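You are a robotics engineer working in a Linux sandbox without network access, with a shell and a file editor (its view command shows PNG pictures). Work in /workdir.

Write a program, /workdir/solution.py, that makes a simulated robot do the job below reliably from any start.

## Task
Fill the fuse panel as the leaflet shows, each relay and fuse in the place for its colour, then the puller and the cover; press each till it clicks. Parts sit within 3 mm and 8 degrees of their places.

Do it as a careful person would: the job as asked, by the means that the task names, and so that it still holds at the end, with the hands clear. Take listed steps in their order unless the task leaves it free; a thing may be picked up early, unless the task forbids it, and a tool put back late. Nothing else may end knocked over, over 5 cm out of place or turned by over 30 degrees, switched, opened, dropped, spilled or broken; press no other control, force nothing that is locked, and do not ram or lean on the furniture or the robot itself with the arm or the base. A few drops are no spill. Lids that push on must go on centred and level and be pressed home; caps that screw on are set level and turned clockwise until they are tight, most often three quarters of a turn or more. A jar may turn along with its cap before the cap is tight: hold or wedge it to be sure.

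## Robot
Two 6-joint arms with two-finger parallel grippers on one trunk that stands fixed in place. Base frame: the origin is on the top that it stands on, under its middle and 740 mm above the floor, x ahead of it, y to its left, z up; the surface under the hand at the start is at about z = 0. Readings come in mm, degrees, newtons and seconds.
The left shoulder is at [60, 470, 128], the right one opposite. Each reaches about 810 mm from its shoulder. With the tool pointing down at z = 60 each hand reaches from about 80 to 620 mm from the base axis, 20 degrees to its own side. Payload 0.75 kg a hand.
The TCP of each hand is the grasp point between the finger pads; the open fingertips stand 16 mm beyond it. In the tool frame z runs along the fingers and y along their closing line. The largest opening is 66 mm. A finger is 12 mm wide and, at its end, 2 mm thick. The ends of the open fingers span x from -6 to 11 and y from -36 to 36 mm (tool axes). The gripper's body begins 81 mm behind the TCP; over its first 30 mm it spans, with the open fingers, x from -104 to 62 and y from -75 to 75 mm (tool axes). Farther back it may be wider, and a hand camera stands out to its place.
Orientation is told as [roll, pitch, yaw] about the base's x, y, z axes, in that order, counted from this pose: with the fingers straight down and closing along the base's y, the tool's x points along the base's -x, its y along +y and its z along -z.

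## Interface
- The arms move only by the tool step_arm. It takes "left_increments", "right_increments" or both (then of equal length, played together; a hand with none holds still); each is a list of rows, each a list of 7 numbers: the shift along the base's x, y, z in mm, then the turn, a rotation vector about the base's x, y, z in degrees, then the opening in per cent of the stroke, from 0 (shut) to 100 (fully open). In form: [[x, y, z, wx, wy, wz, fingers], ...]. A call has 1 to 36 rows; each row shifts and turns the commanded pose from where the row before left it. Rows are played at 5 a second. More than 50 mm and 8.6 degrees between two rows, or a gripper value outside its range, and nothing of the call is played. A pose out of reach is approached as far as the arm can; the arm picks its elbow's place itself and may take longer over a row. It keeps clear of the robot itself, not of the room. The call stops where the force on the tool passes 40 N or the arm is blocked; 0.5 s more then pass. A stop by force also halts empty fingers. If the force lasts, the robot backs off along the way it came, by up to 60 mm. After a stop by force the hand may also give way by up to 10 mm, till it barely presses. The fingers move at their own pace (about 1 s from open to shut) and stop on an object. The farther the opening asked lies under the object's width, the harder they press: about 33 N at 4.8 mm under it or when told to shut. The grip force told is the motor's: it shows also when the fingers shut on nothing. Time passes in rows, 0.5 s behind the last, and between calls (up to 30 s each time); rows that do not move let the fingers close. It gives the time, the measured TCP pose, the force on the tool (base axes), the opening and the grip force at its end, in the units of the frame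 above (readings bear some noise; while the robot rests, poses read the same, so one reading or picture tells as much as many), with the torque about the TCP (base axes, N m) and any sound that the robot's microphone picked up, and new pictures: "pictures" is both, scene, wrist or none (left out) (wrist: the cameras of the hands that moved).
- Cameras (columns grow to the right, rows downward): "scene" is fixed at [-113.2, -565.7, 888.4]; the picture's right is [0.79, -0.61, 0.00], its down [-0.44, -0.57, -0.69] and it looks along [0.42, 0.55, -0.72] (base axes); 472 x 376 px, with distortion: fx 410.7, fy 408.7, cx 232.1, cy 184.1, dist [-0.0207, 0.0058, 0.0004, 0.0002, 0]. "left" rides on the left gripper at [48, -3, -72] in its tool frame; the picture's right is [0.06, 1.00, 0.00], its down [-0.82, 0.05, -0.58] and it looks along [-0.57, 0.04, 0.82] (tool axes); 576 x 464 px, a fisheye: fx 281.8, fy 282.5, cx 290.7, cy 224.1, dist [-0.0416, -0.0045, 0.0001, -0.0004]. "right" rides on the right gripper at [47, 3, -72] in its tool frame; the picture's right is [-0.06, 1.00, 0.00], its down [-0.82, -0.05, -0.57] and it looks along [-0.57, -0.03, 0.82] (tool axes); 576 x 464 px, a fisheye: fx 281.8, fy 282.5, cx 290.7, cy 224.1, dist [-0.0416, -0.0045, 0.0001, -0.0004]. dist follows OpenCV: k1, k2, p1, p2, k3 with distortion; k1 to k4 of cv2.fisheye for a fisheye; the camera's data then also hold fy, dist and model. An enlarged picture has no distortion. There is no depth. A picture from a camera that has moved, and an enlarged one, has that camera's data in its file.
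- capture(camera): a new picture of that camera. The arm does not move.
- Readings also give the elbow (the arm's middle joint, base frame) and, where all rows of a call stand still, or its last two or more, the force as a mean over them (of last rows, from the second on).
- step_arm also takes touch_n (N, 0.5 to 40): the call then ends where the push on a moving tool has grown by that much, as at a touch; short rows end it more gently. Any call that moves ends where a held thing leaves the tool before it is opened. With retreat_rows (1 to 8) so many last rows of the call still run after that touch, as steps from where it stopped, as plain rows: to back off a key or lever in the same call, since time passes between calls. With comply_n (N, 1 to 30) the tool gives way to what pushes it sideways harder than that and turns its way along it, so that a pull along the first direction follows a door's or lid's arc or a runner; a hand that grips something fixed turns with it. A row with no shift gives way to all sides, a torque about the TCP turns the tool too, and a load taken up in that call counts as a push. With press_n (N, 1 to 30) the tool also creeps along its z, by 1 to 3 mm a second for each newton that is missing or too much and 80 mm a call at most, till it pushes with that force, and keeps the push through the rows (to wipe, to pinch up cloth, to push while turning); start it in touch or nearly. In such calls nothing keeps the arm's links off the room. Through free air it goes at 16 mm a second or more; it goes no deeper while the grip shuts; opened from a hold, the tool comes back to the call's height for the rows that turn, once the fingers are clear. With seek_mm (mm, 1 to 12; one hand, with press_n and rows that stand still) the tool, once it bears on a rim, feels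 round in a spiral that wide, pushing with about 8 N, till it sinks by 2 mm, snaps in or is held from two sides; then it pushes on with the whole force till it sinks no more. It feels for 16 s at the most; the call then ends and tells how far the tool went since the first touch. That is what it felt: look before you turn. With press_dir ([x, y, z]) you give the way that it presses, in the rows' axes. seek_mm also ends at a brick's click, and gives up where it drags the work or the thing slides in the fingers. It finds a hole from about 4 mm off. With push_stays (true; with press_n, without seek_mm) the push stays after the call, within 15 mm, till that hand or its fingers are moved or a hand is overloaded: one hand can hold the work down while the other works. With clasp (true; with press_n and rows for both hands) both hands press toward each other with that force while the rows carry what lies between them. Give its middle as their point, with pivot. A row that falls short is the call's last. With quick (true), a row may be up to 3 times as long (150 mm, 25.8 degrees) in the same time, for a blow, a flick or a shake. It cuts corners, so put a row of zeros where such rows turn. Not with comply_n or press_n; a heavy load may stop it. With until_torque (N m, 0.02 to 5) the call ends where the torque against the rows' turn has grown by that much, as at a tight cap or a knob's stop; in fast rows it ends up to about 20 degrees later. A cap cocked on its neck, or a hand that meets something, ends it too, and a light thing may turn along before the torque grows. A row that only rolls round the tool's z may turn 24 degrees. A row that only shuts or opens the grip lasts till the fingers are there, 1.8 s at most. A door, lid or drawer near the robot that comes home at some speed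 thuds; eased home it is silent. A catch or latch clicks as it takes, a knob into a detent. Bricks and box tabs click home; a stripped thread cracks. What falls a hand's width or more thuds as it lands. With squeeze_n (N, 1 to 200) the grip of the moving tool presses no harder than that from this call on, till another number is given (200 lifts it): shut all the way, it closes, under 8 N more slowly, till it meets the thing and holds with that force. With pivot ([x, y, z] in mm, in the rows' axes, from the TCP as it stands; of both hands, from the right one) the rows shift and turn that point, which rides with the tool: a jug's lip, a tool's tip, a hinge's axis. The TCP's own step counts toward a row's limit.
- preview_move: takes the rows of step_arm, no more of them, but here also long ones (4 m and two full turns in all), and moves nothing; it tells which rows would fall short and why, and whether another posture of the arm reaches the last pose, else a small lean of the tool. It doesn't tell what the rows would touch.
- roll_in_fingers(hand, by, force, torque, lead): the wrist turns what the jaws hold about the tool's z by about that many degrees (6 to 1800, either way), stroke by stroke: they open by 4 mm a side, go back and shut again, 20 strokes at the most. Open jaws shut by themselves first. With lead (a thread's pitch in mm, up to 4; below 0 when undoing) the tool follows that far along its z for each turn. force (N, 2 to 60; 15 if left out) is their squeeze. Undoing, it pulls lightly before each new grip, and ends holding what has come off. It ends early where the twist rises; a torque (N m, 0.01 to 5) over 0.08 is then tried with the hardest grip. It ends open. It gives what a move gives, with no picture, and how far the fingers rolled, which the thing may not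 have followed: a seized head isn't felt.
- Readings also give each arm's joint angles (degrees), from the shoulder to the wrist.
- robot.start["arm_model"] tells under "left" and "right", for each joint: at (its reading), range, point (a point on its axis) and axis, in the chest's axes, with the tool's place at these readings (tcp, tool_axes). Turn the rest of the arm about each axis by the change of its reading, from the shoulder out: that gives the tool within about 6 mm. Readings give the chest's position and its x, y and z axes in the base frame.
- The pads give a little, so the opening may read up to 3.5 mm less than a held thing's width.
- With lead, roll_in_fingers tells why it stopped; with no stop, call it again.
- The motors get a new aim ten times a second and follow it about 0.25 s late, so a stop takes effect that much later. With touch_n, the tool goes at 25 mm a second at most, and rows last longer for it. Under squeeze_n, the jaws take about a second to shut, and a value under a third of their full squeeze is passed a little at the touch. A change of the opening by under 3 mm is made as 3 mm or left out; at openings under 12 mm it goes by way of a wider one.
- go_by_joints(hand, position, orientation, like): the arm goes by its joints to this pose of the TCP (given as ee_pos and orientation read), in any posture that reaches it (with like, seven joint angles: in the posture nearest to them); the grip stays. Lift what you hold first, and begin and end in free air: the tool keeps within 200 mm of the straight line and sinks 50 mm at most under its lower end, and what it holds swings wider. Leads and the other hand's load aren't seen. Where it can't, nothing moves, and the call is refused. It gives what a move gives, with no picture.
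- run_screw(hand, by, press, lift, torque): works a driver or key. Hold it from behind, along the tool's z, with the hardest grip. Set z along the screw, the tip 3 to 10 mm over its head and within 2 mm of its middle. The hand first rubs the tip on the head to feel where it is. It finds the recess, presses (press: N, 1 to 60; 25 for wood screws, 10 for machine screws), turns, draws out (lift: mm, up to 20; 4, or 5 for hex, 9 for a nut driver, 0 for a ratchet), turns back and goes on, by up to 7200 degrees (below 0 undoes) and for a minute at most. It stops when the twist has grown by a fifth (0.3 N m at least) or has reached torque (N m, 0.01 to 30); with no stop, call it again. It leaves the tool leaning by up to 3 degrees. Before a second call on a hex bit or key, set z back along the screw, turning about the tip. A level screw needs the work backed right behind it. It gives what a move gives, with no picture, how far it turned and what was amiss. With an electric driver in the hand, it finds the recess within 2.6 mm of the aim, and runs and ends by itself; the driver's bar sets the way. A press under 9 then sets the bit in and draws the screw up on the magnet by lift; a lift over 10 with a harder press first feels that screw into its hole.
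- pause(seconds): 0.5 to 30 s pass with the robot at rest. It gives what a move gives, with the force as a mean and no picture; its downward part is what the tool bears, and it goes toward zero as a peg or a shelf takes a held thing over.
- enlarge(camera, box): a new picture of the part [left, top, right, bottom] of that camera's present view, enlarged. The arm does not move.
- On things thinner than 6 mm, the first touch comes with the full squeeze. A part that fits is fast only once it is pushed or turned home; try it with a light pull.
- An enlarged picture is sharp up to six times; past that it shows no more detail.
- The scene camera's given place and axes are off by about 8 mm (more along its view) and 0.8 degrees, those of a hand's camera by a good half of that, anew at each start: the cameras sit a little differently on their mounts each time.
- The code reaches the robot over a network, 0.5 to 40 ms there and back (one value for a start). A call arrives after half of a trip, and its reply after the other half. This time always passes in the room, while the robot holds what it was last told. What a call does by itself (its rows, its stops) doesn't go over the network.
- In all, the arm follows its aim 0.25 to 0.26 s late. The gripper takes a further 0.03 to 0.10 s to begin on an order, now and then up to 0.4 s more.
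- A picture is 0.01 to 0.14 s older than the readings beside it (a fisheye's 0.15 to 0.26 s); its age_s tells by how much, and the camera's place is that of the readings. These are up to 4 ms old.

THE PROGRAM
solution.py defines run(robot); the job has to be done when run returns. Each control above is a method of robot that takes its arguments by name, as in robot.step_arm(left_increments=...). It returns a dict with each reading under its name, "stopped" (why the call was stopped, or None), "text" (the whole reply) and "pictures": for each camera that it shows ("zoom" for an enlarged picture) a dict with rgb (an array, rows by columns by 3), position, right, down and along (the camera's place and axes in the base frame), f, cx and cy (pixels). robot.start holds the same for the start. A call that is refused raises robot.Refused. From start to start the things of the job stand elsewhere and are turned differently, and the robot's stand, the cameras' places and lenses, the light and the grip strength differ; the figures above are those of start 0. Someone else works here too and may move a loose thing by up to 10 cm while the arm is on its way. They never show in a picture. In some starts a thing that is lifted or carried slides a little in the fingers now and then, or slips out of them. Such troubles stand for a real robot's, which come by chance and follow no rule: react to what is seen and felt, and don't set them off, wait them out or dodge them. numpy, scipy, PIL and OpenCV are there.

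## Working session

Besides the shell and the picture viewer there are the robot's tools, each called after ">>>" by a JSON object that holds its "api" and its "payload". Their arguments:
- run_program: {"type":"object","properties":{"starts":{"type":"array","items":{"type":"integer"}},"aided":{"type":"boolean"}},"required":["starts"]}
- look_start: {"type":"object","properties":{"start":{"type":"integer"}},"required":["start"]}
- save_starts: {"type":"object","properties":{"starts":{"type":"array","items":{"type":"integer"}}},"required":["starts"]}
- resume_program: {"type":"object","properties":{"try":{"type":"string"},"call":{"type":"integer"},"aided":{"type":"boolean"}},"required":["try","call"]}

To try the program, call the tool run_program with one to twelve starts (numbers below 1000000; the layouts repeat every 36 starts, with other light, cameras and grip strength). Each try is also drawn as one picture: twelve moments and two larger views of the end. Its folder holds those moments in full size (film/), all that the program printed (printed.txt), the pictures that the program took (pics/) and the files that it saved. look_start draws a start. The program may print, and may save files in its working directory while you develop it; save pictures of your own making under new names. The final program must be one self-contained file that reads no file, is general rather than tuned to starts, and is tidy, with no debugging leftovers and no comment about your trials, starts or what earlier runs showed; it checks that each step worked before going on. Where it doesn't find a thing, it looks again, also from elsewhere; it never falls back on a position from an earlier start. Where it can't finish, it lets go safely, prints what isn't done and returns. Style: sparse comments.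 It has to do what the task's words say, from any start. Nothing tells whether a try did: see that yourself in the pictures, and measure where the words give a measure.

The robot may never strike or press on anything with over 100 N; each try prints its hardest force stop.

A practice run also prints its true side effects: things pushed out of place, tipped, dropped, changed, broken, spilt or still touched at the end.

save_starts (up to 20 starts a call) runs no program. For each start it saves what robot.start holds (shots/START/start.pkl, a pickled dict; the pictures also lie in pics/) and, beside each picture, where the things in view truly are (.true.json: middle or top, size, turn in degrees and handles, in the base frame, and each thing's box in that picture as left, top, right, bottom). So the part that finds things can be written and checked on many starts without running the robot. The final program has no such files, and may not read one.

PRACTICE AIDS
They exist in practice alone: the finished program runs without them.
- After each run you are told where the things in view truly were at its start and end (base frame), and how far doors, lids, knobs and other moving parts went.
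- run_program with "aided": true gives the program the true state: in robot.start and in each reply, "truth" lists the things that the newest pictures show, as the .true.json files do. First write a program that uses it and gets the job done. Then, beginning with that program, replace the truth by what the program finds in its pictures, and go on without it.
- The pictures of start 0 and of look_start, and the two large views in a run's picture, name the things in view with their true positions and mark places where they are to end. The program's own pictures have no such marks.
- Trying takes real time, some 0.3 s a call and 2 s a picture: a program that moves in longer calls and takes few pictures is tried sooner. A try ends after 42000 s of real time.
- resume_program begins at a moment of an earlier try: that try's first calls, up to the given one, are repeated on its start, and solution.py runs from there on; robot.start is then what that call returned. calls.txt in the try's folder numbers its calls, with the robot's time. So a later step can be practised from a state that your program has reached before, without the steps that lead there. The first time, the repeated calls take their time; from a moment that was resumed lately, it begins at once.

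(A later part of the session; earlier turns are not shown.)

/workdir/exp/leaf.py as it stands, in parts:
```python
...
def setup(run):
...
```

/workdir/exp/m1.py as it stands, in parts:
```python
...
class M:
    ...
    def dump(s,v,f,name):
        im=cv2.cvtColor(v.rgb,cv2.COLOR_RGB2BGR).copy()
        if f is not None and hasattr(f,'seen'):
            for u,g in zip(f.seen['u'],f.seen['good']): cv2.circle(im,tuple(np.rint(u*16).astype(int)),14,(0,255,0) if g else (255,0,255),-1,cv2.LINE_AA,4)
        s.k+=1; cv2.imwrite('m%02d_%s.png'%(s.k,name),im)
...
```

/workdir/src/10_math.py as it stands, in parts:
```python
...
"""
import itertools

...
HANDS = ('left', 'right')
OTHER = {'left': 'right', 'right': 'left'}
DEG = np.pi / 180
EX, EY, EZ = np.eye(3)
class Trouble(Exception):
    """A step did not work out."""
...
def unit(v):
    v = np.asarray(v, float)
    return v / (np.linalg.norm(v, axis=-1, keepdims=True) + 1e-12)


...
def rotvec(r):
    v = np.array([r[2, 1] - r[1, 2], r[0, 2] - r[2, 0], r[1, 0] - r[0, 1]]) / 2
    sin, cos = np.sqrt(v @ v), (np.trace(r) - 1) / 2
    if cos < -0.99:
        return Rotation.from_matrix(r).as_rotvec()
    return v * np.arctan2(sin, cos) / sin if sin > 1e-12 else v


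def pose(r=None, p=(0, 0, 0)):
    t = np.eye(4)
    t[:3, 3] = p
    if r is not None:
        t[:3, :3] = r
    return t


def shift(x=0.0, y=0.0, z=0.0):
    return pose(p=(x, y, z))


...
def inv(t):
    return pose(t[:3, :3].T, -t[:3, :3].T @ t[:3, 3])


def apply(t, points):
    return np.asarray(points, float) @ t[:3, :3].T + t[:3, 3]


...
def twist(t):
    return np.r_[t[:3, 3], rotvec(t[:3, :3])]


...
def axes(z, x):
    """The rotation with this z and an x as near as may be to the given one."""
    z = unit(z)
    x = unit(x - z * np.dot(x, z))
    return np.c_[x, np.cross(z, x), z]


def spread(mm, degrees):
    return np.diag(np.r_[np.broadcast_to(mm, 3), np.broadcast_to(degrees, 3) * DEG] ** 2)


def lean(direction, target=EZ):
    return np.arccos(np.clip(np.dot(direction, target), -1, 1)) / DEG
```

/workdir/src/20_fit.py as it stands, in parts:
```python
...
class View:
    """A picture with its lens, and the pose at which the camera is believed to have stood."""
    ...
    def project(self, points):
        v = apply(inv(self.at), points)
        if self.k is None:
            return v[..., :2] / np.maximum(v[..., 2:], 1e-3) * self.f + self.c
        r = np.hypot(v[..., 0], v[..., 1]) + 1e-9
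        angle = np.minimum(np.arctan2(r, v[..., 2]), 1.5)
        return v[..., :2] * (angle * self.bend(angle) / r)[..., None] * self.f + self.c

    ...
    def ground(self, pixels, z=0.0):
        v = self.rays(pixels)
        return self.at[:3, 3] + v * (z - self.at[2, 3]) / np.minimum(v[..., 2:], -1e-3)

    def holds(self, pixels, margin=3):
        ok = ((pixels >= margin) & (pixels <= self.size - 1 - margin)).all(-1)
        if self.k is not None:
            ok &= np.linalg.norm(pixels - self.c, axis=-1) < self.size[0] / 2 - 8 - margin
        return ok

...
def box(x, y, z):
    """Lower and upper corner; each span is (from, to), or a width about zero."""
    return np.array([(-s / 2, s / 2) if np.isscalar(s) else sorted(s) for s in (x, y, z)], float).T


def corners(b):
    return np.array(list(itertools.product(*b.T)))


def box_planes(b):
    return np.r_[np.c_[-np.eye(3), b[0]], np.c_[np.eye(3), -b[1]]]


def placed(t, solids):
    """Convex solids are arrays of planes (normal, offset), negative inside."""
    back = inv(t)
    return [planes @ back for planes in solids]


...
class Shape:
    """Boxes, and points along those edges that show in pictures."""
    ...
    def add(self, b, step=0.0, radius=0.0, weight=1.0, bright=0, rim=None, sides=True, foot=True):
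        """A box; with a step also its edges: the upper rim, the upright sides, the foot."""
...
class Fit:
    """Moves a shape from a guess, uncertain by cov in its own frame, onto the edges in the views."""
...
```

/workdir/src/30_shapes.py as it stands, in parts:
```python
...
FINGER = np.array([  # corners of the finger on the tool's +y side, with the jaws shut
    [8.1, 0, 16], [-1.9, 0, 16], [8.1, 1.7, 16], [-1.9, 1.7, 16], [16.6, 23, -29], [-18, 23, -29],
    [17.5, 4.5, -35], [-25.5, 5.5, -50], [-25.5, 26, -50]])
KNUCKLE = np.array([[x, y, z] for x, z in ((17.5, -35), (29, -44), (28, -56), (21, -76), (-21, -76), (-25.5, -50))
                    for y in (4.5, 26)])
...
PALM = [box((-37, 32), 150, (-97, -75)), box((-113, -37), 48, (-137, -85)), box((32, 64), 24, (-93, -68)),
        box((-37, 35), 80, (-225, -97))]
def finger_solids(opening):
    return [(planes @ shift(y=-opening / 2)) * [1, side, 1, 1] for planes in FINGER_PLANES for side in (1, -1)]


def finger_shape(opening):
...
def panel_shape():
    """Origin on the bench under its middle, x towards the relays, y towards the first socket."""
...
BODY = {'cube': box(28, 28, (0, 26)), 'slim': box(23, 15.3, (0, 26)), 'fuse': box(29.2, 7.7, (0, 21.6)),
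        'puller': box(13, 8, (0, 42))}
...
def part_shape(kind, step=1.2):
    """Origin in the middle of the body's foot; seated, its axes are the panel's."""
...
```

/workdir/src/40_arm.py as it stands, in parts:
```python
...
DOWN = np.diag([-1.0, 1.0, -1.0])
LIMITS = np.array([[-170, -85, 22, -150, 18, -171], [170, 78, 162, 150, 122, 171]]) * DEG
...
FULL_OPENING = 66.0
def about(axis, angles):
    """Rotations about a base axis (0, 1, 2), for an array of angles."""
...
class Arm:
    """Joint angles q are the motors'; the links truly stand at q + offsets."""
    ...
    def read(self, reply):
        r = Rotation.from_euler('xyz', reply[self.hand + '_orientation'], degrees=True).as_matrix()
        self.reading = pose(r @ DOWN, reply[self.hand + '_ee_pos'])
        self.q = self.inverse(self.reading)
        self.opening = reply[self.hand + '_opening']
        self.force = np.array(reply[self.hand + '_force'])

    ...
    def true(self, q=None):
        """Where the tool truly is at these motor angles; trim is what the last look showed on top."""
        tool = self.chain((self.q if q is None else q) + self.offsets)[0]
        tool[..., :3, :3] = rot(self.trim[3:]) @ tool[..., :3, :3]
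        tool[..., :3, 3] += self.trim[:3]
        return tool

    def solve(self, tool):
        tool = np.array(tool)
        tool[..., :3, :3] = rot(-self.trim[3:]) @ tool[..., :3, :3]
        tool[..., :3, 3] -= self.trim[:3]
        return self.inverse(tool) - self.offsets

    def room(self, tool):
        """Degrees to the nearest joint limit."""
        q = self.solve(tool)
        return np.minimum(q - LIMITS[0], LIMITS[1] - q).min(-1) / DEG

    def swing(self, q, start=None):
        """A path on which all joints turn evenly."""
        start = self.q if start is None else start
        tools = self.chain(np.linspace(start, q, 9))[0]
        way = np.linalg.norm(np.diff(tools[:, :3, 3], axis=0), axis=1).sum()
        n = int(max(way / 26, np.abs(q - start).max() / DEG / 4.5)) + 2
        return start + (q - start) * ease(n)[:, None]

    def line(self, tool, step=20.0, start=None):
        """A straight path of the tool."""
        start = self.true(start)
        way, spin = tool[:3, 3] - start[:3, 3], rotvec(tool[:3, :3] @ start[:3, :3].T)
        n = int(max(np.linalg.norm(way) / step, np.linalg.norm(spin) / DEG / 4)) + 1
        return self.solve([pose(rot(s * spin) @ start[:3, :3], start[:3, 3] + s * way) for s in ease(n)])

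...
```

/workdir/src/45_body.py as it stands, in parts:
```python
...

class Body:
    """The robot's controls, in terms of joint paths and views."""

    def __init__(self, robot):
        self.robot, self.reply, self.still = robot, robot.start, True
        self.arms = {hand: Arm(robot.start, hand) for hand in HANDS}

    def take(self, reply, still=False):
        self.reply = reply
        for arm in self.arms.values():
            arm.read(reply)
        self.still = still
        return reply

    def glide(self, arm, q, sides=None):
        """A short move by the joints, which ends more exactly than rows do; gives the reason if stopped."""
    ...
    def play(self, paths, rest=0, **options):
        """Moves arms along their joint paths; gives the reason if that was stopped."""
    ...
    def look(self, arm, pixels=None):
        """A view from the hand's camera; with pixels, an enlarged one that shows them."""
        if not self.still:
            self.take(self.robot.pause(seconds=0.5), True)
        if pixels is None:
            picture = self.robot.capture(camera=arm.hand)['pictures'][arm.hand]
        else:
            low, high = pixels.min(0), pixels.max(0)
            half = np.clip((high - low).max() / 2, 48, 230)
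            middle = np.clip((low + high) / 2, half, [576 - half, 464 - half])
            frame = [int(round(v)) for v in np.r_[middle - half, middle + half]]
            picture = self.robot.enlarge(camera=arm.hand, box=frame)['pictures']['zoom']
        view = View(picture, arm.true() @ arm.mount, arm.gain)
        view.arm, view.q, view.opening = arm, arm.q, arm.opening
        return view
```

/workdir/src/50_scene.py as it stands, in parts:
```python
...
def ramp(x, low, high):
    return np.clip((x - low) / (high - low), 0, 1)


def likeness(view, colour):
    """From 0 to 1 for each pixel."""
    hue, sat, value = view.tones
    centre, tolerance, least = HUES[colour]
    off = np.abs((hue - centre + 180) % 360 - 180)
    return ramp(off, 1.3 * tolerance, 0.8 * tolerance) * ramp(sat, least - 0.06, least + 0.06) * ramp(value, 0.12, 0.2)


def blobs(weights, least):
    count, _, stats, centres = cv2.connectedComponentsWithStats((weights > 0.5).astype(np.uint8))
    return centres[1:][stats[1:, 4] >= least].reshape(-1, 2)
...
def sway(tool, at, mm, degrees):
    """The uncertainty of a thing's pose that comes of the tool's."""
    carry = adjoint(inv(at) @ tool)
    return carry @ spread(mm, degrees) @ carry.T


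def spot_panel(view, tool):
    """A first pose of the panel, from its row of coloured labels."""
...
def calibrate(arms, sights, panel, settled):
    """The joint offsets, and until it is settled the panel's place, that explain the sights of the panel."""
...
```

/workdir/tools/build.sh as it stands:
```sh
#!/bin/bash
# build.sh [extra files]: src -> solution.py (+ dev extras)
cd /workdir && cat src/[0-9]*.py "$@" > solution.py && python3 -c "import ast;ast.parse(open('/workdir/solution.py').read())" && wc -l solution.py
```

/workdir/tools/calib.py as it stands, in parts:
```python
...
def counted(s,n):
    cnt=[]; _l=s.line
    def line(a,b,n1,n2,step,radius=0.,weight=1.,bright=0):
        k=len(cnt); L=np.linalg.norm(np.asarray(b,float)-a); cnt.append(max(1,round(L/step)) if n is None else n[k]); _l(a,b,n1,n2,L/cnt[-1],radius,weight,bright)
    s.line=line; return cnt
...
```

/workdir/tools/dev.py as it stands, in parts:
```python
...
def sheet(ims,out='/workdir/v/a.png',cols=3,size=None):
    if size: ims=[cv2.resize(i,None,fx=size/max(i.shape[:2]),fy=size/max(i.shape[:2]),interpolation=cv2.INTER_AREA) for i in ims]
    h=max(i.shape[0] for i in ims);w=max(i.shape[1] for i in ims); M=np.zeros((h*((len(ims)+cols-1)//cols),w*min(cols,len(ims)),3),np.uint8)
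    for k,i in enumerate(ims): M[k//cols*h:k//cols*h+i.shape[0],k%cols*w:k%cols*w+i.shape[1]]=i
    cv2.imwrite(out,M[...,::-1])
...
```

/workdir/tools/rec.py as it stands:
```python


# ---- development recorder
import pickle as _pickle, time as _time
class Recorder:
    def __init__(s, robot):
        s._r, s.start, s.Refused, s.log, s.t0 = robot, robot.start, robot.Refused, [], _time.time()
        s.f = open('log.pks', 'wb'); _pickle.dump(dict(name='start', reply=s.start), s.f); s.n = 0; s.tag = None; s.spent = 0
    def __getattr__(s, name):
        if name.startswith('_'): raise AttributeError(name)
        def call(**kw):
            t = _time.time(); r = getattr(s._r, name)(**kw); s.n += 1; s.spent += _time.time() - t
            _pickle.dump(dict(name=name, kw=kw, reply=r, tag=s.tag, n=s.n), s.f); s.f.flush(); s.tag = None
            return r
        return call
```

View /workdir/v/a.png

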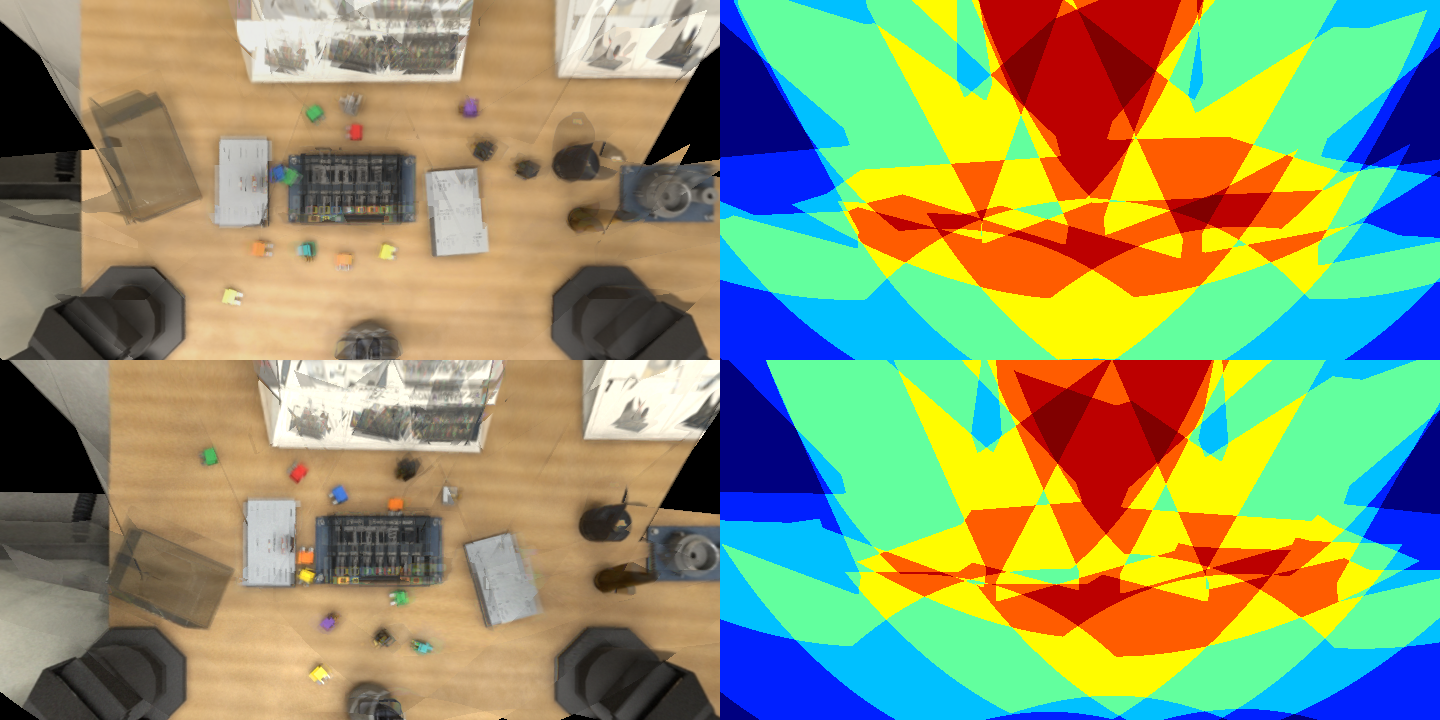

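```bash
cd /workdir; cat > src/55_map.py <<'E'


# ---------------------------------------------------------------- what stands in the way

CORNER, EXTENT, CELL = np.array([-80, -740]), np.array([840, 1520]), 4
LEAFLET_SLOPE = np.tan(60 * DEG)


def wireframe(vertices, step):
    """Points along the edges of a convex solid."""
    pairs = {pair for face in ConvexHull(vertices).simplices for pair in itertools.combinations(sorted(face), 2)}
    return np.concatenate([np.linspace(vertices[i], vertices[j], int(np.linalg.norm(vertices[i] - vertices[j]) / step) + 2)
                           for i, j in sorted(pairs)])


def thinned(points, step):
    return points[np.unique(np.rint(points / step), axis=0, return_index=True)[1]]


CUBE_FRAME = wireframe(corners(box((0, 1), (0, 1), (0, 1))), 0.1)
FINGER_FRAMES = [wireframe(FINGER, 2), wireframe(KNUCKLE, 6)]
FINGER_POINTS = np.concatenate([thinned(FINGER_FRAMES[0][FINGER_FRAMES[0][:, 2] > -8], 1.5),
                                thinned(np.concatenate(FINGER_FRAMES), 6)])
PALM_POINTS = thinned(np.concatenate([wireframe(corners(b + [[-4], [4]]), 12) for b in PALM]), 9)
PALM_POINTS = PALM_POINTS[PALM_POINTS[:, 2] > -160]


def finger_points(opening, points=FINGER_POINTS):
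    return np.concatenate([(points + [0, opening / 2, 0]) * [1, side, 1] for side in (1, -1)])


def hand_points(opening):
    return np.concatenate([finger_points(opening), PALM_POINTS])


def carried(tools, points):
    """The points as each of the poses holds them."""
    tools = np.asarray(tools, np.float32)
    return np.asarray(points, np.float32) @ tools[..., :3, :3].swapaxes(-1, -2) + tools[..., None, :3, 3]


def block_points(at, b):
    return apply(at, b[0] + CUBE_FRAME * (b[1] - b[0]))


def block_solids(blocks):
    return [box_planes(b) @ inv(at) for at, b in blocks]


def silhouette(view, clouds, grow=0):
    """The pixels that convex clouds of points cover."""
    mask = np.zeros(view.rgb.shape[:2], np.uint8)
    for points in clouds:
        points = points[apply(inv(view.at), points)[:, 2] > 4]
        if len(points) > 2:
            hull = cv2.convexHull(np.clip(view.project(points) * 4, -30000, 30000).astype(np.int32))
            cv2.fillConvexPoly(mask, hull, 1, shift=2)
    return cv2.dilate(mask, np.ones((2 * grow + 1,) * 2, np.uint8)) > 0


def shade(view, blocks, grow=0.0):
    """The pixels that boxes cover, each grown by so many mm."""
    return silhouette(view, [block_points(at, b + [[-grow], [grow]]) for at, b in blocks])


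def open_pixels(view):
    """Where a hand's camera sees past its own fingers."""
    tool = view.at @ inv(view.arm.mount)
    clouds = [apply(tool, half) for frame in FINGER_FRAMES for half in np.split(finger_points(view.opening, frame), 2)]
    pixels = np.stack(np.meshgrid(*map(np.arange, view.size)), -1)
    ahead = (pixels[..., 1] - view.c[1]) / view.f[1] < 0.66
    return view.holds(pixels) & ahead & ~silhouette(view, clouds, 4)


def grid(z):
    x, y = np.meshgrid(*(c + np.arange(CELL / 2, e, CELL) for c, e in zip(CORNER, EXTENT)), indexing='ij')
    return np.stack([x, y, np.full_like(x, z)], -1)


def seen_on(view, image, points):
    """The image's values at the points, zero outside it."""
    pixels = view.project(points)
    col, row = np.moveaxis(np.clip(np.rint(pixels), 0, view.size - 1).astype(int), -1, 0)
    return image[row, col] * view.holds(pixels)


def square(cells):
    return np.ones((cells, cells), np.uint8)


class Clutter:
    """Heights of unknown things: a column is cut down wherever a view shows bench or a known thing behind it."""

    def __init__(self):
        self.z = np.full(EXTENT // CELL, 130, np.float32)

    def carve(self, view, blocks):
        clear = (likeness(view, 'wood') > 0.5) | shade(view, blocks, 3)
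        clear &= view.open
        for z in (0, 12, 24, 36, 50, 65, 80, 100):
            high = self.z > z
            self.z[high] = np.where(seen_on(view, clear, grid(z + 1)[high]), z, self.z[high])

    def beyond(self):
        """Wide areas that are not bench: the floor, the leaflets, the robot's feet."""
        return cv2.morphologyEx((self.z > 0).astype(np.uint8), cv2.MORPH_OPEN, square(31)) > 0

    def heights(self):
        beyond, x = self.beyond(), grid(0)[..., 0]
        leaflet = beyond & (x > 440) & ~(beyond & (x > 250) & (x < 440)).any(0)
        z = np.where(beyond, 0, cv2.morphologyEx(self.z * ~beyond, cv2.MORPH_OPEN, square(3)))
        z = np.maximum(z, np.minimum(np.cumsum(leaflet, 0) * CELL * LEAFLET_SLOPE, 320) * leaflet)
        z = cv2.dilate(z.astype(np.float32), square(3))
        return np.repeat(np.repeat(z, CELL, 0), CELL, 1)


class Relief:
    """Heights over the bench in cells of 1 mm, from boxes set on a ground."""

    def __init__(self, blocks, ground=None):
        self.z, self.widened = np.zeros(EXTENT, np.float32) if ground is None else ground.copy(), {}
        for at, b in blocks:
            ends = apply(at, corners(b))[:, :2] - CORNER
            (i0, j0), (i1, j1) = np.clip([ends.min(0), ends.max(0) + 1], 0, EXTENT).astype(int)
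            x, y = np.arange(i0, i1)[:, None] + CORNER[0] + 0.5, np.arange(j0, j1) + CORNER[1] + 0.5
            low, high = -1e3, 1e3
            for a, b_, c, d in box_planes(b) @ inv(at):
                z = -(a * x + b_ * y + d) / (c if abs(c) > 1e-6 else 1e-6)
                low, high = (low, np.minimum(high, z)) if c > -1e-6 else (np.maximum(low, z), high)
            self.z[i0:i1, j0:j1] = np.maximum(self.z[i0:i1, j0:j1], np.where(high > low, high, 0))

    def under(self, points, margin=0):
        """The greatest height within the margin of each point."""
        if margin not in self.widened:
            disc = cv2.getStructuringElement(cv2.MORPH_ELLIPSE, (2 * margin + 1,) * 2)
            self.widened[margin] = cv2.dilate(self.z, disc if margin < 8 else square(2 * margin + 1))
        i = np.clip((points[..., 0] - CORNER[0]).astype(np.int32), 0, EXTENT[0] - 1)
        j = np.clip((points[..., 1] - CORNER[1]).astype(np.int32), 0, EXTENT[1] - 1)
        return self.widened[margin][i, j]

    def gap(self, points, margin=0):
        """The least height of each cloud of points over what lies within the margin."""
        return (points[..., 2] - self.under(points, margin)).min(-1)
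E
python3 - <<'E'
s=open('/workdir/src/50_scene.py').read()
s=s.replace("""    hue, sat, value = view.tones
    centre,""","""    hue, sat, value = view.tones
    if colour == 'wood':
        return ramp(np.abs(hue - 35), 14, 10) * ramp(sat, 0.16, 0.22) * ramp(sat, 0.74, 0.66) * ramp(value, 0.16, 0.22)
    if colour == 'black':
        return ramp(value, 0.42, 0.32) * ramp(sat * value, 0.09, 0.06)
    if colour == 'grey':
        return ramp(value, 0.28, 0.38) * ramp(sat, 0.22, 0.14)
    centre,""")
open('/workdir/src/50_scene.py','w').write(s)
E
cat > exp/t1.py <<'E'
__name__='x'
exec(open('/workdir/exp/leaf.py').read())
ims=[]
for run in ('008_start11','008_start12'):
    views,P=setup(run); C=Clutter(); t=time.time()
    blocks=[(P,b) for b in panel_shape().boxes]
    for v in views: v.open=open_pixels(v); C.carve(v,blocks)
    R=Relief(blocks,C.heights()); print(time.time()-t,len(FINGER_POINTS),len(PALM_POINTS))
    ims.append(cv2.applyColorMap((R.z[::2,::2]*2).clip(0,255).astype(np.uint8),cv2.COLORMAP_JET)[::-1,::-1,::-1])
    for c in ('grey','black'):
        z=16 if c=='grey' else 70
        n=sum(seen_on(v,v.open,grid(z)) for v in views); m=sum(seen_on(v,v.open*likeness(v,c),grid(z)) for v in views)/np.maximum(n,1)
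        if c=='grey': g=m
    ims.append(cv2.resize((np.stack([g,m,m*0],-1)*255).astype(np.uint8)[::-1,::-1],None,fx=2,fy=2))
sheet(ims,cols=2)
E
python3 exp/t1.py
```

```text
0.3795745372772217 322 388
0.4233999252319336 322 388
```

View /workdir/v/a.png

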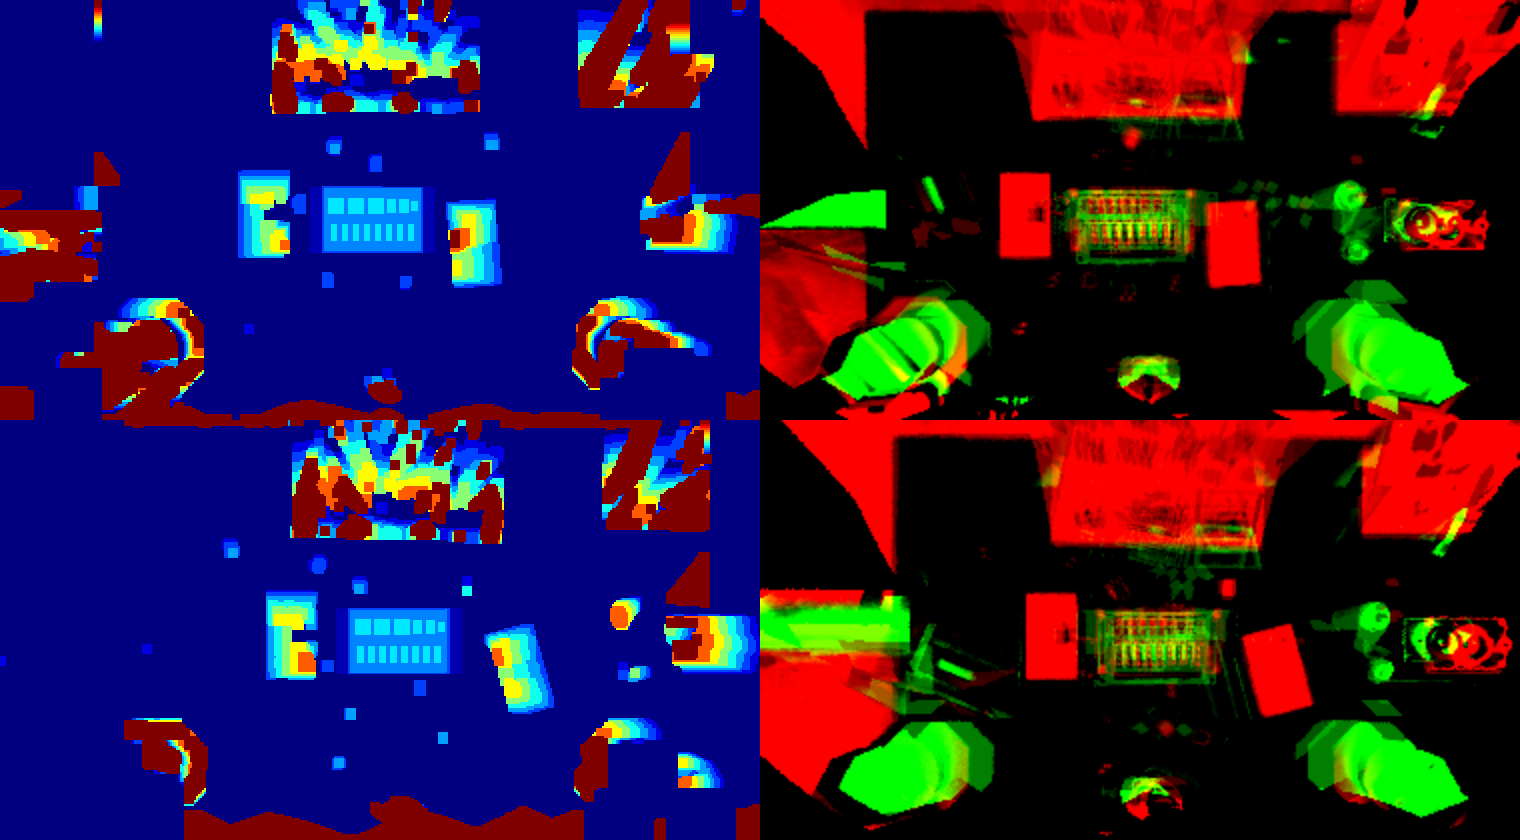

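```bash
cd /workdir; python3 - <<'E'
s=open('/workdir/src/50_scene.py').read()
s=s.replace("return ramp(np.abs(hue - 35), 14, 10) * ramp(sat, 0.16, 0.22) * ramp(sat, 0.74, 0.66) * ramp(value, 0.16, 0.22)",
"return ramp(np.abs(hue - 35), 12, 9) * ramp(sat * value, 0.13, 0.17) * ramp(sat, 0.72, 0.66) * ramp(value, 0.26, 0.32)")
open('/workdir/src/50_scene.py','w').write(s)
s=open('/workdir/src/55_map.py').read()
a=s.index("class Clutter"); b=s.index("class Relief")
s=s[:a]+'''class Clutter:
    """Heights of unknown things: a column ends where views show the bench or a known thing behind it."""

    LEVELS = np.array([0, 12, 24, 36, 50, 65, 80, 100, 130])

    def __init__(self):
        self.clear, self.seen = np.zeros((2, len(self.LEVELS) - 1, *(EXTENT // CELL)), np.float32)

    def carve(self, view, blocks, weight=1):
        clear = (likeness(view, 'wood') > 0.5) | shade(view, blocks, 3)
        for k, z in enumerate(self.LEVELS[:-1]):
            state = seen_on(view, view.open * (1 + clear), grid(z + 1))
            self.clear[k] += weight * (state == 2)
            self.seen[k] += weight * (state > 0)

    def beyond(self):
        """Wide areas that are not bench: the floor, the leaflets, the robot's feet."""
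        strange = cv2.blur((self.clear[0] <= 0.45 * self.seen[0]).astype(np.float32), (5, 5)) > 0.4
        return cv2.morphologyEx(strange.astype(np.uint8), cv2.MORPH_OPEN, square(31)) > 0

    def heights(self):
        beyond, x = self.beyond(), grid(0)[..., 0]
        leaflet = beyond & (x > 440) & ~(beyond & (x > 250) & (x < 440)).any(0)
        z = self.LEVELS[np.cumprod(self.clear <= 0.26 * self.seen, 0).sum(0)].astype(np.float32)
        z = cv2.morphologyEx(z * ~beyond * (x > 40), cv2.MORPH_OPEN, square(3))
        z = np.maximum(z, np.minimum(np.cumsum(leaflet, 0) * CELL * LEAFLET_SLOPE, 320) * leaflet)
        z = cv2.dilate(z.astype(np.float32), square(3))
        return np.repeat(np.repeat(z, CELL, 0), CELL, 1)


'''+s[b:]
open('/workdir/src/55_map.py','w').write(s)
E
cat > src/60_find.py <<'E'


# ---------------------------------------------------------------- finding things

def plan_view(views, colour, z):
    """How far the views agree on a colour, for each cell of a level."""
    points = grid(z)
    seen = sum(seen_on(view, view.open, points) for view in views)
    return (sum(seen_on(view, view.open * likeness(view, colour), points) for view in views) / (seen + 0.3)).astype(np.float32)


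def rectangles(image, size, rim, allowed, count):
    """The best places of a rectangle that is filled in the image and has an empty rim: (score, pose)."""
    reach = int((np.hypot(*size) / 2 + rim) / CELL) + 1
    offsets = np.stack(np.meshgrid(*[np.arange(-reach, reach + 1) * CELL] * 2, indexing='ij'), -1)
    yaws, scores = np.arange(0, 180, 4), []
    for yaw in yaws:
        out = (np.abs(offsets @ about(2, yaw * DEG)[:2, :2]) - np.array(size) / 2).max(-1)
        inner, outer = ramp(out, 2, -2), ramp(out, 0, 4) * (out < rim)
        scores.append(cv2.filter2D(image, -1, (inner / inner.sum() - outer / outer.sum()).astype(np.float32)))
    best, found = np.max(scores, 0) * allowed, []
    for _ in range(count):
        cell = np.unravel_index(best.argmax(), best.shape)
        yaw = yaws[np.argmax([score[cell] for score in scores])]
        found.append((best[cell], pose(about(2, yaw * DEG), grid(0)[cell])))
        best[np.linalg.norm(grid(0) - grid(0)[cell], axis=-1) < max(size) * 0.7] = 0
    return found
E
cat > exp/t1.py <<'E'
__name__='x'
exec(open('/workdir/exp/leaf.py').read())
ims=[]
def make(P,arg,n):
    s=Shape(); cnt=counted(s,n)
    s.add(box(P['L'],P['W'],(0,P['H'])),5,1); s.add(box(P['l'],P['w'],(P['H'],P['h'])),2,1); return s,cnt
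groups=[]
for run in ('008_start11','008_start12'):
    views,P=setup(run); C=Clutter(); t=time.time()
    blocks=[(P,b) for b in panel_shape().boxes]
    for v in views: v.open=open_pixels(v)
    x,y,_=np.moveaxis(grid(0),-1,0); free=(Relief(blocks).under(grid(0),20)==0)&(x>120)&(x<520)
    for sc,at in rectangles(plan_view(views,'grey',16),(168,100),12,free,3):
        S=Shape(); S.add(box(168,100,(0,16)),5); f=Fit(S,at,spread([3,3,1],[.3,.3,2]),views); print('carrier %.2f %.2f'%(sc,f.share),at[:2,3],twist(f.at)*[1,1,1,57.3,57.3,57.3])
        if sc>.5: blocks.append((f.at,S.boxes[0]))
    for sc,at in rectangles(plan_view(views,'black',72),(60,12),14,free,3):
        S=make(dict(L=202,W=132,H=62,l=60,w=12,h=76),None,None)[0]; f=Fit(S,at,spread([4,4,2],[.5,.5,4]),views,floor=.025); print('cover %.2f %.2f'%(sc,f.share),at[:2,3],twist(f.at)*[1,1,1,57.3,57.3,57.3])
    print(time.time()-t)
    for v in views: C.carve(v,blocks)
    R=Relief(blocks,C.heights())
    ims.append(cv2.applyColorMap((R.z[::2,::2]*2).clip(0,255).astype(np.uint8),cv2.COLORMAP_JET)[::-1,::-1,::-1])
sheet(ims,cols=2)
E
python3 exp/t1.py
```

```text
carrier 0.83 0.62 [330. 250.] [330.35 250.25  -0.46   0.22  -0.16  -0.04]
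carrier 0.81 0.66 [ 274. -166.] [ 274.07 -170.36   -2.13   -0.16   -0.3     4.22]
carrier 0.40 0.40 [ 310. -586.] [ 309.23 -584.52   -0.52   -0.19    0.18   90.06]
cover 0.74 0.49 [370. 430.] [372.29 431.82  -2.47   0.18  -0.11  22.26]
cover 0.50 0.30 [314. 738.] [318.95 737.14  -0.63   0.31   0.24 101.94]
cover 0.47 0.25 [ 338. -574.] [ 334.14 -580.4     1.04    0.11   -0.28   69.84]
1.4727835655212402
carrier 0.82 0.68 [326. 198.] [326.73 196.85   0.59   0.21   0.11   0.02]
carrier 0.81 0.77 [ 258. -254.] [ 259.38 -254.89    2.93   -0.11    0.17   15.03]
carrier 0.32 0.39 [162. 578.] [163.77 578.38  -0.05  -0.01   0.04 121.53]
cover 0.75 0.69 [258. 386.] [259.53 386.16  -1.2   -1.7    0.13  66.84]
cover 0.55 0.51 [ 514. -590.] [ 512.56 -594.97    2.48   -0.31    0.39  141.06]
cover 0.48 0.45 [ 306. -538.] [ 307.12 -541.06    1.65   -0.01    0.01   36.55]
1.332958698272705
```

View /workdir/v/a.png

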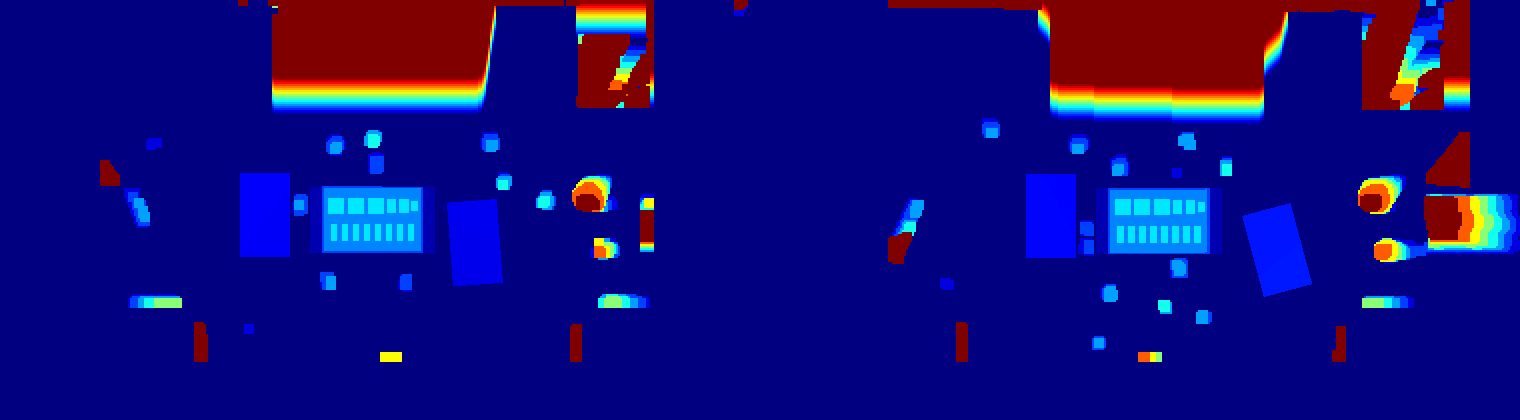

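```bash
cd /workdir; python3 - <<'E'
s=open('/workdir/src/55_map.py').read()
a=s.index("    def heights(self):"); b=s.index("class Relief")
s=s[:a]+'''    def heights(self, shoulders):
        beyond, cells = self.beyond(), grid(0)
        x = cells[..., 0]
        leaflet = beyond & (x > 440) & (~beyond & (x > 440) & (x < 480)).any(0)
        z = self.LEVELS[np.cumprod(self.clear <= 0.26 * self.seen, 0).sum(0)].astype(np.float32)
        z = cv2.morphologyEx(z * (cv2.dilate(beyond.astype(np.uint8), square(5)) == 0), cv2.MORPH_OPEN, square(3))
        z = np.where(leaflet, np.minimum(np.cumsum(leaflet, 0) * CELL * LEAFLET_SLOPE, 320), np.maximum(z, 55 * beyond))
        foot = np.min([np.linalg.norm((cells - p)[..., :2], axis=-1) for p in shoulders], 0)
        mast = np.linalg.norm(cells, axis=-1)
        z = np.select([foot < 75, foot < 102, foot < 125, mast < 50, (mast < 75) | (x < 20)], [200, 25, 0, 600, 0], z)
        z = cv2.dilate(z.astype(np.float32), square(3))
        return np.repeat(np.repeat(z, CELL, 0), CELL, 1)


'''+s[b:]
open('/workdir/src/55_map.py','w').write(s)

s=open('/workdir/src/30_shapes.py').read()
s=s.rstrip()+'''


def carrier_shape():
    shape = Shape()
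    shape.add(box(168, 100, (0, 16)), 4)
    return shape


def cover_shape():
    shape = Shape()
    shape.add(box(202, 132, (0, 62)), 4, 1)
    shape.add(box(60, 12, (62, 76)), 1.5, 1)
    return shape


SHAPES = dict({kind: part_shape(kind) for kind in BODY}, panel=panel_shape(), carrier=carrier_shape(), cover=cover_shape())


class Thing:
    def __init__(self, kind, colour, at):
        self.kind, self.colour, self.at, self.shape = kind, colour, at, SHAPES[kind]

    def __str__(self):
        return f'{self.colour} {self.kind}'

    def blocks(self):
        return [(self.at, b) for b in self.shape.boxes]

    def middle(self):
        return apply(self.at, self.shape.boxes[0].mean(0))
'''
open('/workdir/src/30_shapes.py','w').write(s)

s=open('/workdir/src/45_body.py').read()
s=s.replace("""        view = View(picture, arm.true() @ arm.mount, arm.gain)
        view.arm, view.q, view.opening = arm, arm.q, arm.opening
        return view
""","""        return HandView(picture, arm)
""")
s=s.replace('''class Body:''','''class HandView(View):
    def __init__(self, picture, arm):
        super().__init__(picture, arm.true() @ arm.mount, arm.gain)
        self.arm, self.q, self.opening = arm, arm.q, arm.opening

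    def tool(self):
        return self.at @ inv(self.arm.mount)

    def fingers(self):
        return placed(self.tool(), finger_solids(self.opening))

    @functools.cached_property
    def open(self):
        """Where the camera sees past its own fingers."""
        clouds = [apply(self.tool(), half) for frame in FINGER_FRAMES for half in np.split(finger_points(self.opening, frame), 2)]
        pixels = np.stack(np.meshgrid(*map(np.arange, self.size)), -1)
        ahead = (pixels[..., 1] - self.c[1]) / self.f[1] < 0.66
        return self.holds(pixels) & ahead & ~silhouette(self, clouds, 4)


class Body:''')
s=s.replace("""        self.arms = {hand: Arm(robot.start, hand) for hand in HANDS}
""","""        self.arms, self.heard = [Arm(robot.start, hand) for hand in HANDS], []
""").replace("for arm in self.arms.values():","for arm in self.arms:").replace("""        self.still = still
""","""        self.still = still
        self.heard += [str(reply['heard'])] if reply.get('heard') else []
""")
open('/workdir/src/45_body.py','w').write(s)
s=open('/workdir/src/55_map.py').read()
a=s.index("def open_pixels"); b=s.index("def grid(z)")
open('/workdir/src/55_map.py','w').write(s[:a]+s[b:])
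s=open('/workdir/src/10_math.py').read().replace("import itertools","import functools\nimport itertools").replace("OTHER = {'left': 'right', 'right': 'left'}\n","")
open('/workdir/src/10_math.py','w').write(s)
E
cat > src/70_plan.py <<'E'


# ---------------------------------------------------------------- planning

SIGHT = unit([-np.tan(8 * DEG), 0, 1])  # in the tool's axes: the middle of what the fingers leave in view


def upright(x, y, z, heading=0, slant=0):
    """The tool pointing down, or slanted towards its heading."""
    return pose(about(2, heading * DEG) @ about(1, -slant * DEG) @ DOWN, (x, y, z))


def vantage(arm, target, distance, relief, unlike=()):
    """A pose for a close look at a point, unlike the lines of sight used before, and its cost."""
    headings, slants = np.array(list(itertools.product(range(-180, 180, 15), (0, 10, 20, 30, 40)))).T
    tools = np.tile(np.eye(4), (len(slants), 1, 1))
    tools[:, :3, :3] = about(2, headings * DEG) @ about(1, -slants * DEG) @ DOWN
    tools[:, :3, 3] = target - tools[:, :3, :3] @ (arm.mount[:3, 3] + distance * SIGHT)
    sights = tools[:, :3, :3] @ SIGHT
    ray = target + [0, 0, 3] - sights[:, None] * np.arange(25, 100, 4)[:, None]
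    cost = slants / 10 + np.abs(headings) / 60 + 3 * (relief.gap(ray, 8) < 0)
    cost += np.maximum(6 - arm.room(tools), 0) * 4 + 50 * (relief.gap(carried(tools, hand_points(FULL_OPENING)), 12) < 10)
    for sight in unlike:
        cost += 12 * ramp(lean(sights, sight), 25, 10)
    return tools[cost.argmin()], cost.min()


def route(arm, tool, relief, points):
    """A joint path to a pose that keeps the points, which ride with the tool, above all things."""
    goal, options = arm.solve(tool), []
    for floor in (0, 80, 110, 140, 180, 230):
        up, over = (np.clip(arm.solve(shift(z=max(0, floor - t[2, 3])) @ t), *LIMITS) for t in (arm.true(), tool))
        for middle in (arm.swing(over, up), arm.line(arm.true(over), 26, up)):
            if np.abs(np.diff([up, *middle], axis=0)).max() > 15 * DEG or (np.clip(middle, *LIMITS) != middle).any():
                continue
            rise = arm.line(arm.true(up)) if np.abs(up - arm.q).max() > 0.5 * DEG else np.zeros((0, 6))
            sink = arm.line(tool, 20, over) if np.abs(over - goal).max() > 1e-6 else np.zeros((0, 6))
            tools = arm.true(np.array([up, *middle]))
            away = np.minimum(*(np.linalg.norm(tools[:, :2, 3] - t[:2, 3], axis=1) for t in (arm.true(), tool)))
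            clouds = carried(tools, points)
            spare = np.where(away > 25, relief.gap(clouds, 14) - 22, relief.gap(clouds, 5) - 6).min()
            options.append((spare, np.concatenate([rise, middle, sink])))
            if spare >= 0:
                return options[-1][1]
    return max(options, key=lambda option: option[0])[1] if options else arm.swing(goal)
E
cat > src/80_job.py <<'E'


# ---------------------------------------------------------------- the job

SURVEY = (  # x, y, z, heading, slant of the left and the right hand
    ((360, 500, 280, 10, -10), (370, -110, 280, 15, -10)), ((150, 340, 280, 0, -10), (170, -90, 280, -5, -10)),
    ((380, 330, 280, 25, -10), (260, -220, 280, 0, -10)), ((370, 110, 280, -15, -10), (150, -340, 280, 0, -10)),
    ((170, 90, 280, 5, -10), (380, -330, 280, -25, -10)))


class Job:
    def __init__(self, robot):
        self.body = Body(robot)
        self.arms = self.body.arms
        self.panel = self.cover = None
        self.carriers, self.loose, self.seated, self.sights, self.hints = [], [], [], [], []
        self.ground = np.zeros(EXTENT, np.float32)
        for arm in self.arms:
            view = HandView(robot.start['pictures'][arm.hand], arm)
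            view.at = arm.mount
            fit = Fit(finger_shape(FULL_OPENING), np.eye(4), sway(arm.mount, np.eye(4), [3, 3, 5], [.3, .3, .5]), [view], floor=0.03)
            if fit.share > 0.6:
                arm.mount = inv(fit.at) @ arm.mount
            self.body.glide(arm, arm.q)

    # ---- what is where

    def things(self):
        return [thing for thing in (self.panel, self.cover, *self.carriers, *self.seated, *self.loose) if thing]

    def blocks(self, without=()):
        return [block for thing in self.things() if thing not in without for block in thing.blocks()]

    def relief(self, without=()):
        return Relief(self.blocks(without), self.ground)

    def sight(self, view, guess, cov, screens=(), least=300):
        """Fits the panel in a view; if that is good, keeps it for the calibration and gives the panel's seeming pose."""
        seated = block_solids(block for thing in self.seated for block in thing.blocks())
        fit = Fit(SHAPES['panel'], guess, cov, [view], [*view.fingers(), *placed(guess @ inv(self.panel.at), seated), *screens]
                  if self.panel else view.fingers())
        if fit.share < 0.7 or fit.count < least:
            return None
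        if fit.count >= 300:
            self.sights.append((view.arm, view.q, inv(fit.at) @ view.tool(), fit.cov))
        return fit.at

    def register(self, view, screens=()):
        """Corrects the view and its arm by the panel, if enough of that shows."""
        arm, tool = view.arm, view.tool()
        seen = self.sight(view, self.panel.at, sway(tool, self.panel.at, 3, 0.8), screens, 130)
        if seen is None:
            return False
        tool = self.panel.at @ inv(seen) @ tool
        arm.correct(view.q, tool)
        view.at = tool @ arm.mount
        return True

    def survey(self):
        """Looks over the whole bench."""
        body, views = self.body, []
        for arm in self.arms:
            arm.grip = FULL_OPENING
            arm.correct()
        body.play({arm: arm.line(shift(z=np.clip(240 - arm.true()[2, 3], 0, 60)) @ arm.true()) for arm in self.arms})
        for pair in SURVEY:
            body.play({arm: arm.swing(arm.solve(upright(*p))) for arm, p in zip(self.arms, pair)}, rest=1)
            views += [body.look(arm) for arm in self.arms]
        if self.panel is None:
            views += self.find_panel(views)
        for view in views:
            view.at = view.arm.true(view.q) @ view.arm.mount
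        self.find_large_things(views)
        self.clutter, self.loose = Clutter(), []
        for view in views:
            self.clutter.carve(view, self.blocks())
        self.ground = self.clutter.heights([arm.shoulder for arm in self.arms])
        for arm in self.arms:
            self.park(arm)
        return views

    def find_panel(self, views):
        """Places the panel and calibrates both arms on it; gives the further views that this took."""
        def spot(view):
            guess = spot_panel(view, view.tool())
            return guess and self.sight(view, *guess)

        found = [at for at in map(spot, views) if at is not None]
        if not found:
            raise Trouble('the panel is not in sight')
        level = pose(axes(EZ, found[0][:3, 0]), found[0][:3, 3] * [1, 1, 0])
        panel, more = calibrate(self.arms, self.sights, level, False), []
        for arm, other, side in ((*self.arms, 1), (*self.arms[::-1], -1)):
            self.body.play({other: other.swing(other.solve(upright(230, -side * 330, 250)))})
            for dx, heading, slant in ((-70, -40 * side, 10), (10, 10 * side, -5), (-30, -80 * side, 5)):
                poses = [upright(panel[0, 3] + dx, panel[1, 3] + side * dy, 175, heading, slant) for dy in range(20, 250, 20)]
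                poses = [tool for tool in poses if arm.room(tool) > 6]
                if poses:
                    self.body.play({arm: arm.swing(arm.solve(poses[0]))}, rest=1)
                    more.append(self.body.look(arm))
                    self.sight(more[-1], panel, sway(more[-1].tool(), panel, 5, 1.5))
        self.panel = Thing('panel', 'black', calibrate(self.arms, self.sights, panel, False))
        return more

    def find_large_things(self, views):
        cells = grid(0)
        allowed = (Relief(self.panel.blocks()).under(cells, 20) == 0) & (cells[..., 0] > 120) & (cells[..., 0] < 580)
        self.carriers = []
        for score, at in rectangles(plan_view(views, 'grey', 16), (168, 100), 12, allowed, 2):
            if score > 0.55:
                fit = Fit(SHAPES['carrier'], at, spread([3, 3, 0.3], [0.1, 0.1, 2]), views)
                self.carriers.append(Thing('carrier', 'grey', fit.at))
        covers = [(score, Fit(SHAPES['cover'], at, spread([4, 4, 0.5], [0.1, 0.1, 4]), views, floor=0.025))
                  for score, at in rectangles(plan_view(views, 'black', 72), (60, 12), 14, allowed, 4)]
        score, fit = max(covers, key=lambda found: found[0] + found[1].share)
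        self.cover = Thing('cover', 'clear', fit.at) if score + fit.share > 0.85 else None

    # ---- moving

    def go(self, arm, tool, load=None, rest=0):
        """To a pose in free air, above whatever lies between; load: more points that ride with the tool."""
        points = hand_points(max(arm.grip, arm.opening))
        path = route(arm, tool, self.relief(), points if load is None else np.r_[points, load])
        self.move(arm, path, rest)

    def move(self, arm, path, rest=0):
        stopped = self.body.play({arm: path}, rest)
        if stopped:
            raise Trouble(f'the {arm.hand} hand {stopped}')

    def park(self, arm):
        arm.correct()
        self.go(arm, upright(230, np.sign(arm.shoulder[1]) * 330, 200))
E
python3 - <<'E'
s=open('/workdir/src/40_arm.py').read()
s=s.replace('''    def solve(self, tool):''','''    def correct(self, q=None, tool=None):
        """Takes in that the tool truly stood at this pose; without one, forgets the last correction."""
        self.trim = np.zeros(6)
        if tool is not None:
            model = self.true(q)
            self.trim = np.r_[tool[:3, 3] - model[:3, 3], rotvec(tool[:3, :3] @ model[:3, :3].T)]

    def solve(self, tool):''')
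open('/workdir/src/40_arm.py','w').write(s)
E
cat > exp/d1.py <<'E'

def run(robot):
    np.set_printoptions(precision=1,suppress=True,linewidth=170)
    import pickle,types
    truth={}
    class R2(Recorder):
        def __getattr__(s,n):
            f=Recorder.__getattr__(s,n)
            def g(**k):
                r=f(**k); s.last=r
                for t in r.get('truth',()): truth[t['name'],tuple(t['centre'])]=t
                return r
            return g
    robot=R2(robot); J=Job(robot); b=J.body; data=[]
    _init=HandView.__init__
    def init(s,p,a): _init(s,p,a); s.picture=p
    HandView.__init__=init
    pack=lambda v:dict(picture=v.picture,at=v.at,hand=v.arm.hand,q=v.q,opening=v.opening)
    views=J.survey(); print(len(J.sights),J.panel.at[:2,3],[a.offsets/DEG for a in J.arms],[c.at[:2,3] for c in J.carriers],J.cover and J.cover.at[:2,3])
    todo=[t for t in truth.values() if t['name'] in('cube relay','slim relay','maxi fuse','fuse puller','panel cover')]
    todo.sort(key=lambda t:-t['centre'][1]); last=None
    for t in todo:
        c=np.array(t['centre']); cover='cover' in t['name']; used=[]
        for k in range(3 if cover else 2 if t['tilt'] not in(0,90) or 'puller' in t['name'] or (t['foot_top_z'][1]>{'cube':29,'slim':16.5,'maxi':10}.get(t['name'][:4],99)) else 1):
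            rel=J.relief(); opts=[(vantage(a,c+[0,0,25*cover],260 if cover else 200,rel,used),a) for a in J.arms]
            (T,cost),a=min(opts,key=lambda o:o[0][1]+np.linalg.norm(o[1].shoulder-c)/200); used.append(T[:3,:3]@SIGHT)
            if last not in(None,a): J.park(last)
            last=a; a.correct(); J.go(a,T,rest=1); v=b.look(a); reg=J.register(v); z=b.look(a,v.project(c+corners(box(*[200 if cover else 115]*2,10))))
            data.append(dict(truth=t,wide=pack(v),zoom=pack(z),reg=reg)); 
            if cost>4: print(t['name'],c,a.hand,'cost %.1f'%cost)
    pickle.dump(dict(data=data,survey=[pack(v) for v in views],truth=list(truth.values()),panel=J.panel.at,carriers=[c.at for c in J.carriers],cover=J.cover and J.cover.at,arms={a.hand:dict(mount=a.mount,gain=a.gain,offsets=a.offsets) for a in J.arms}),open('data.pkl','wb'))
E
tools/build.sh tools/rec.py exp/d1.py
```

```text
1198 solution.py
```

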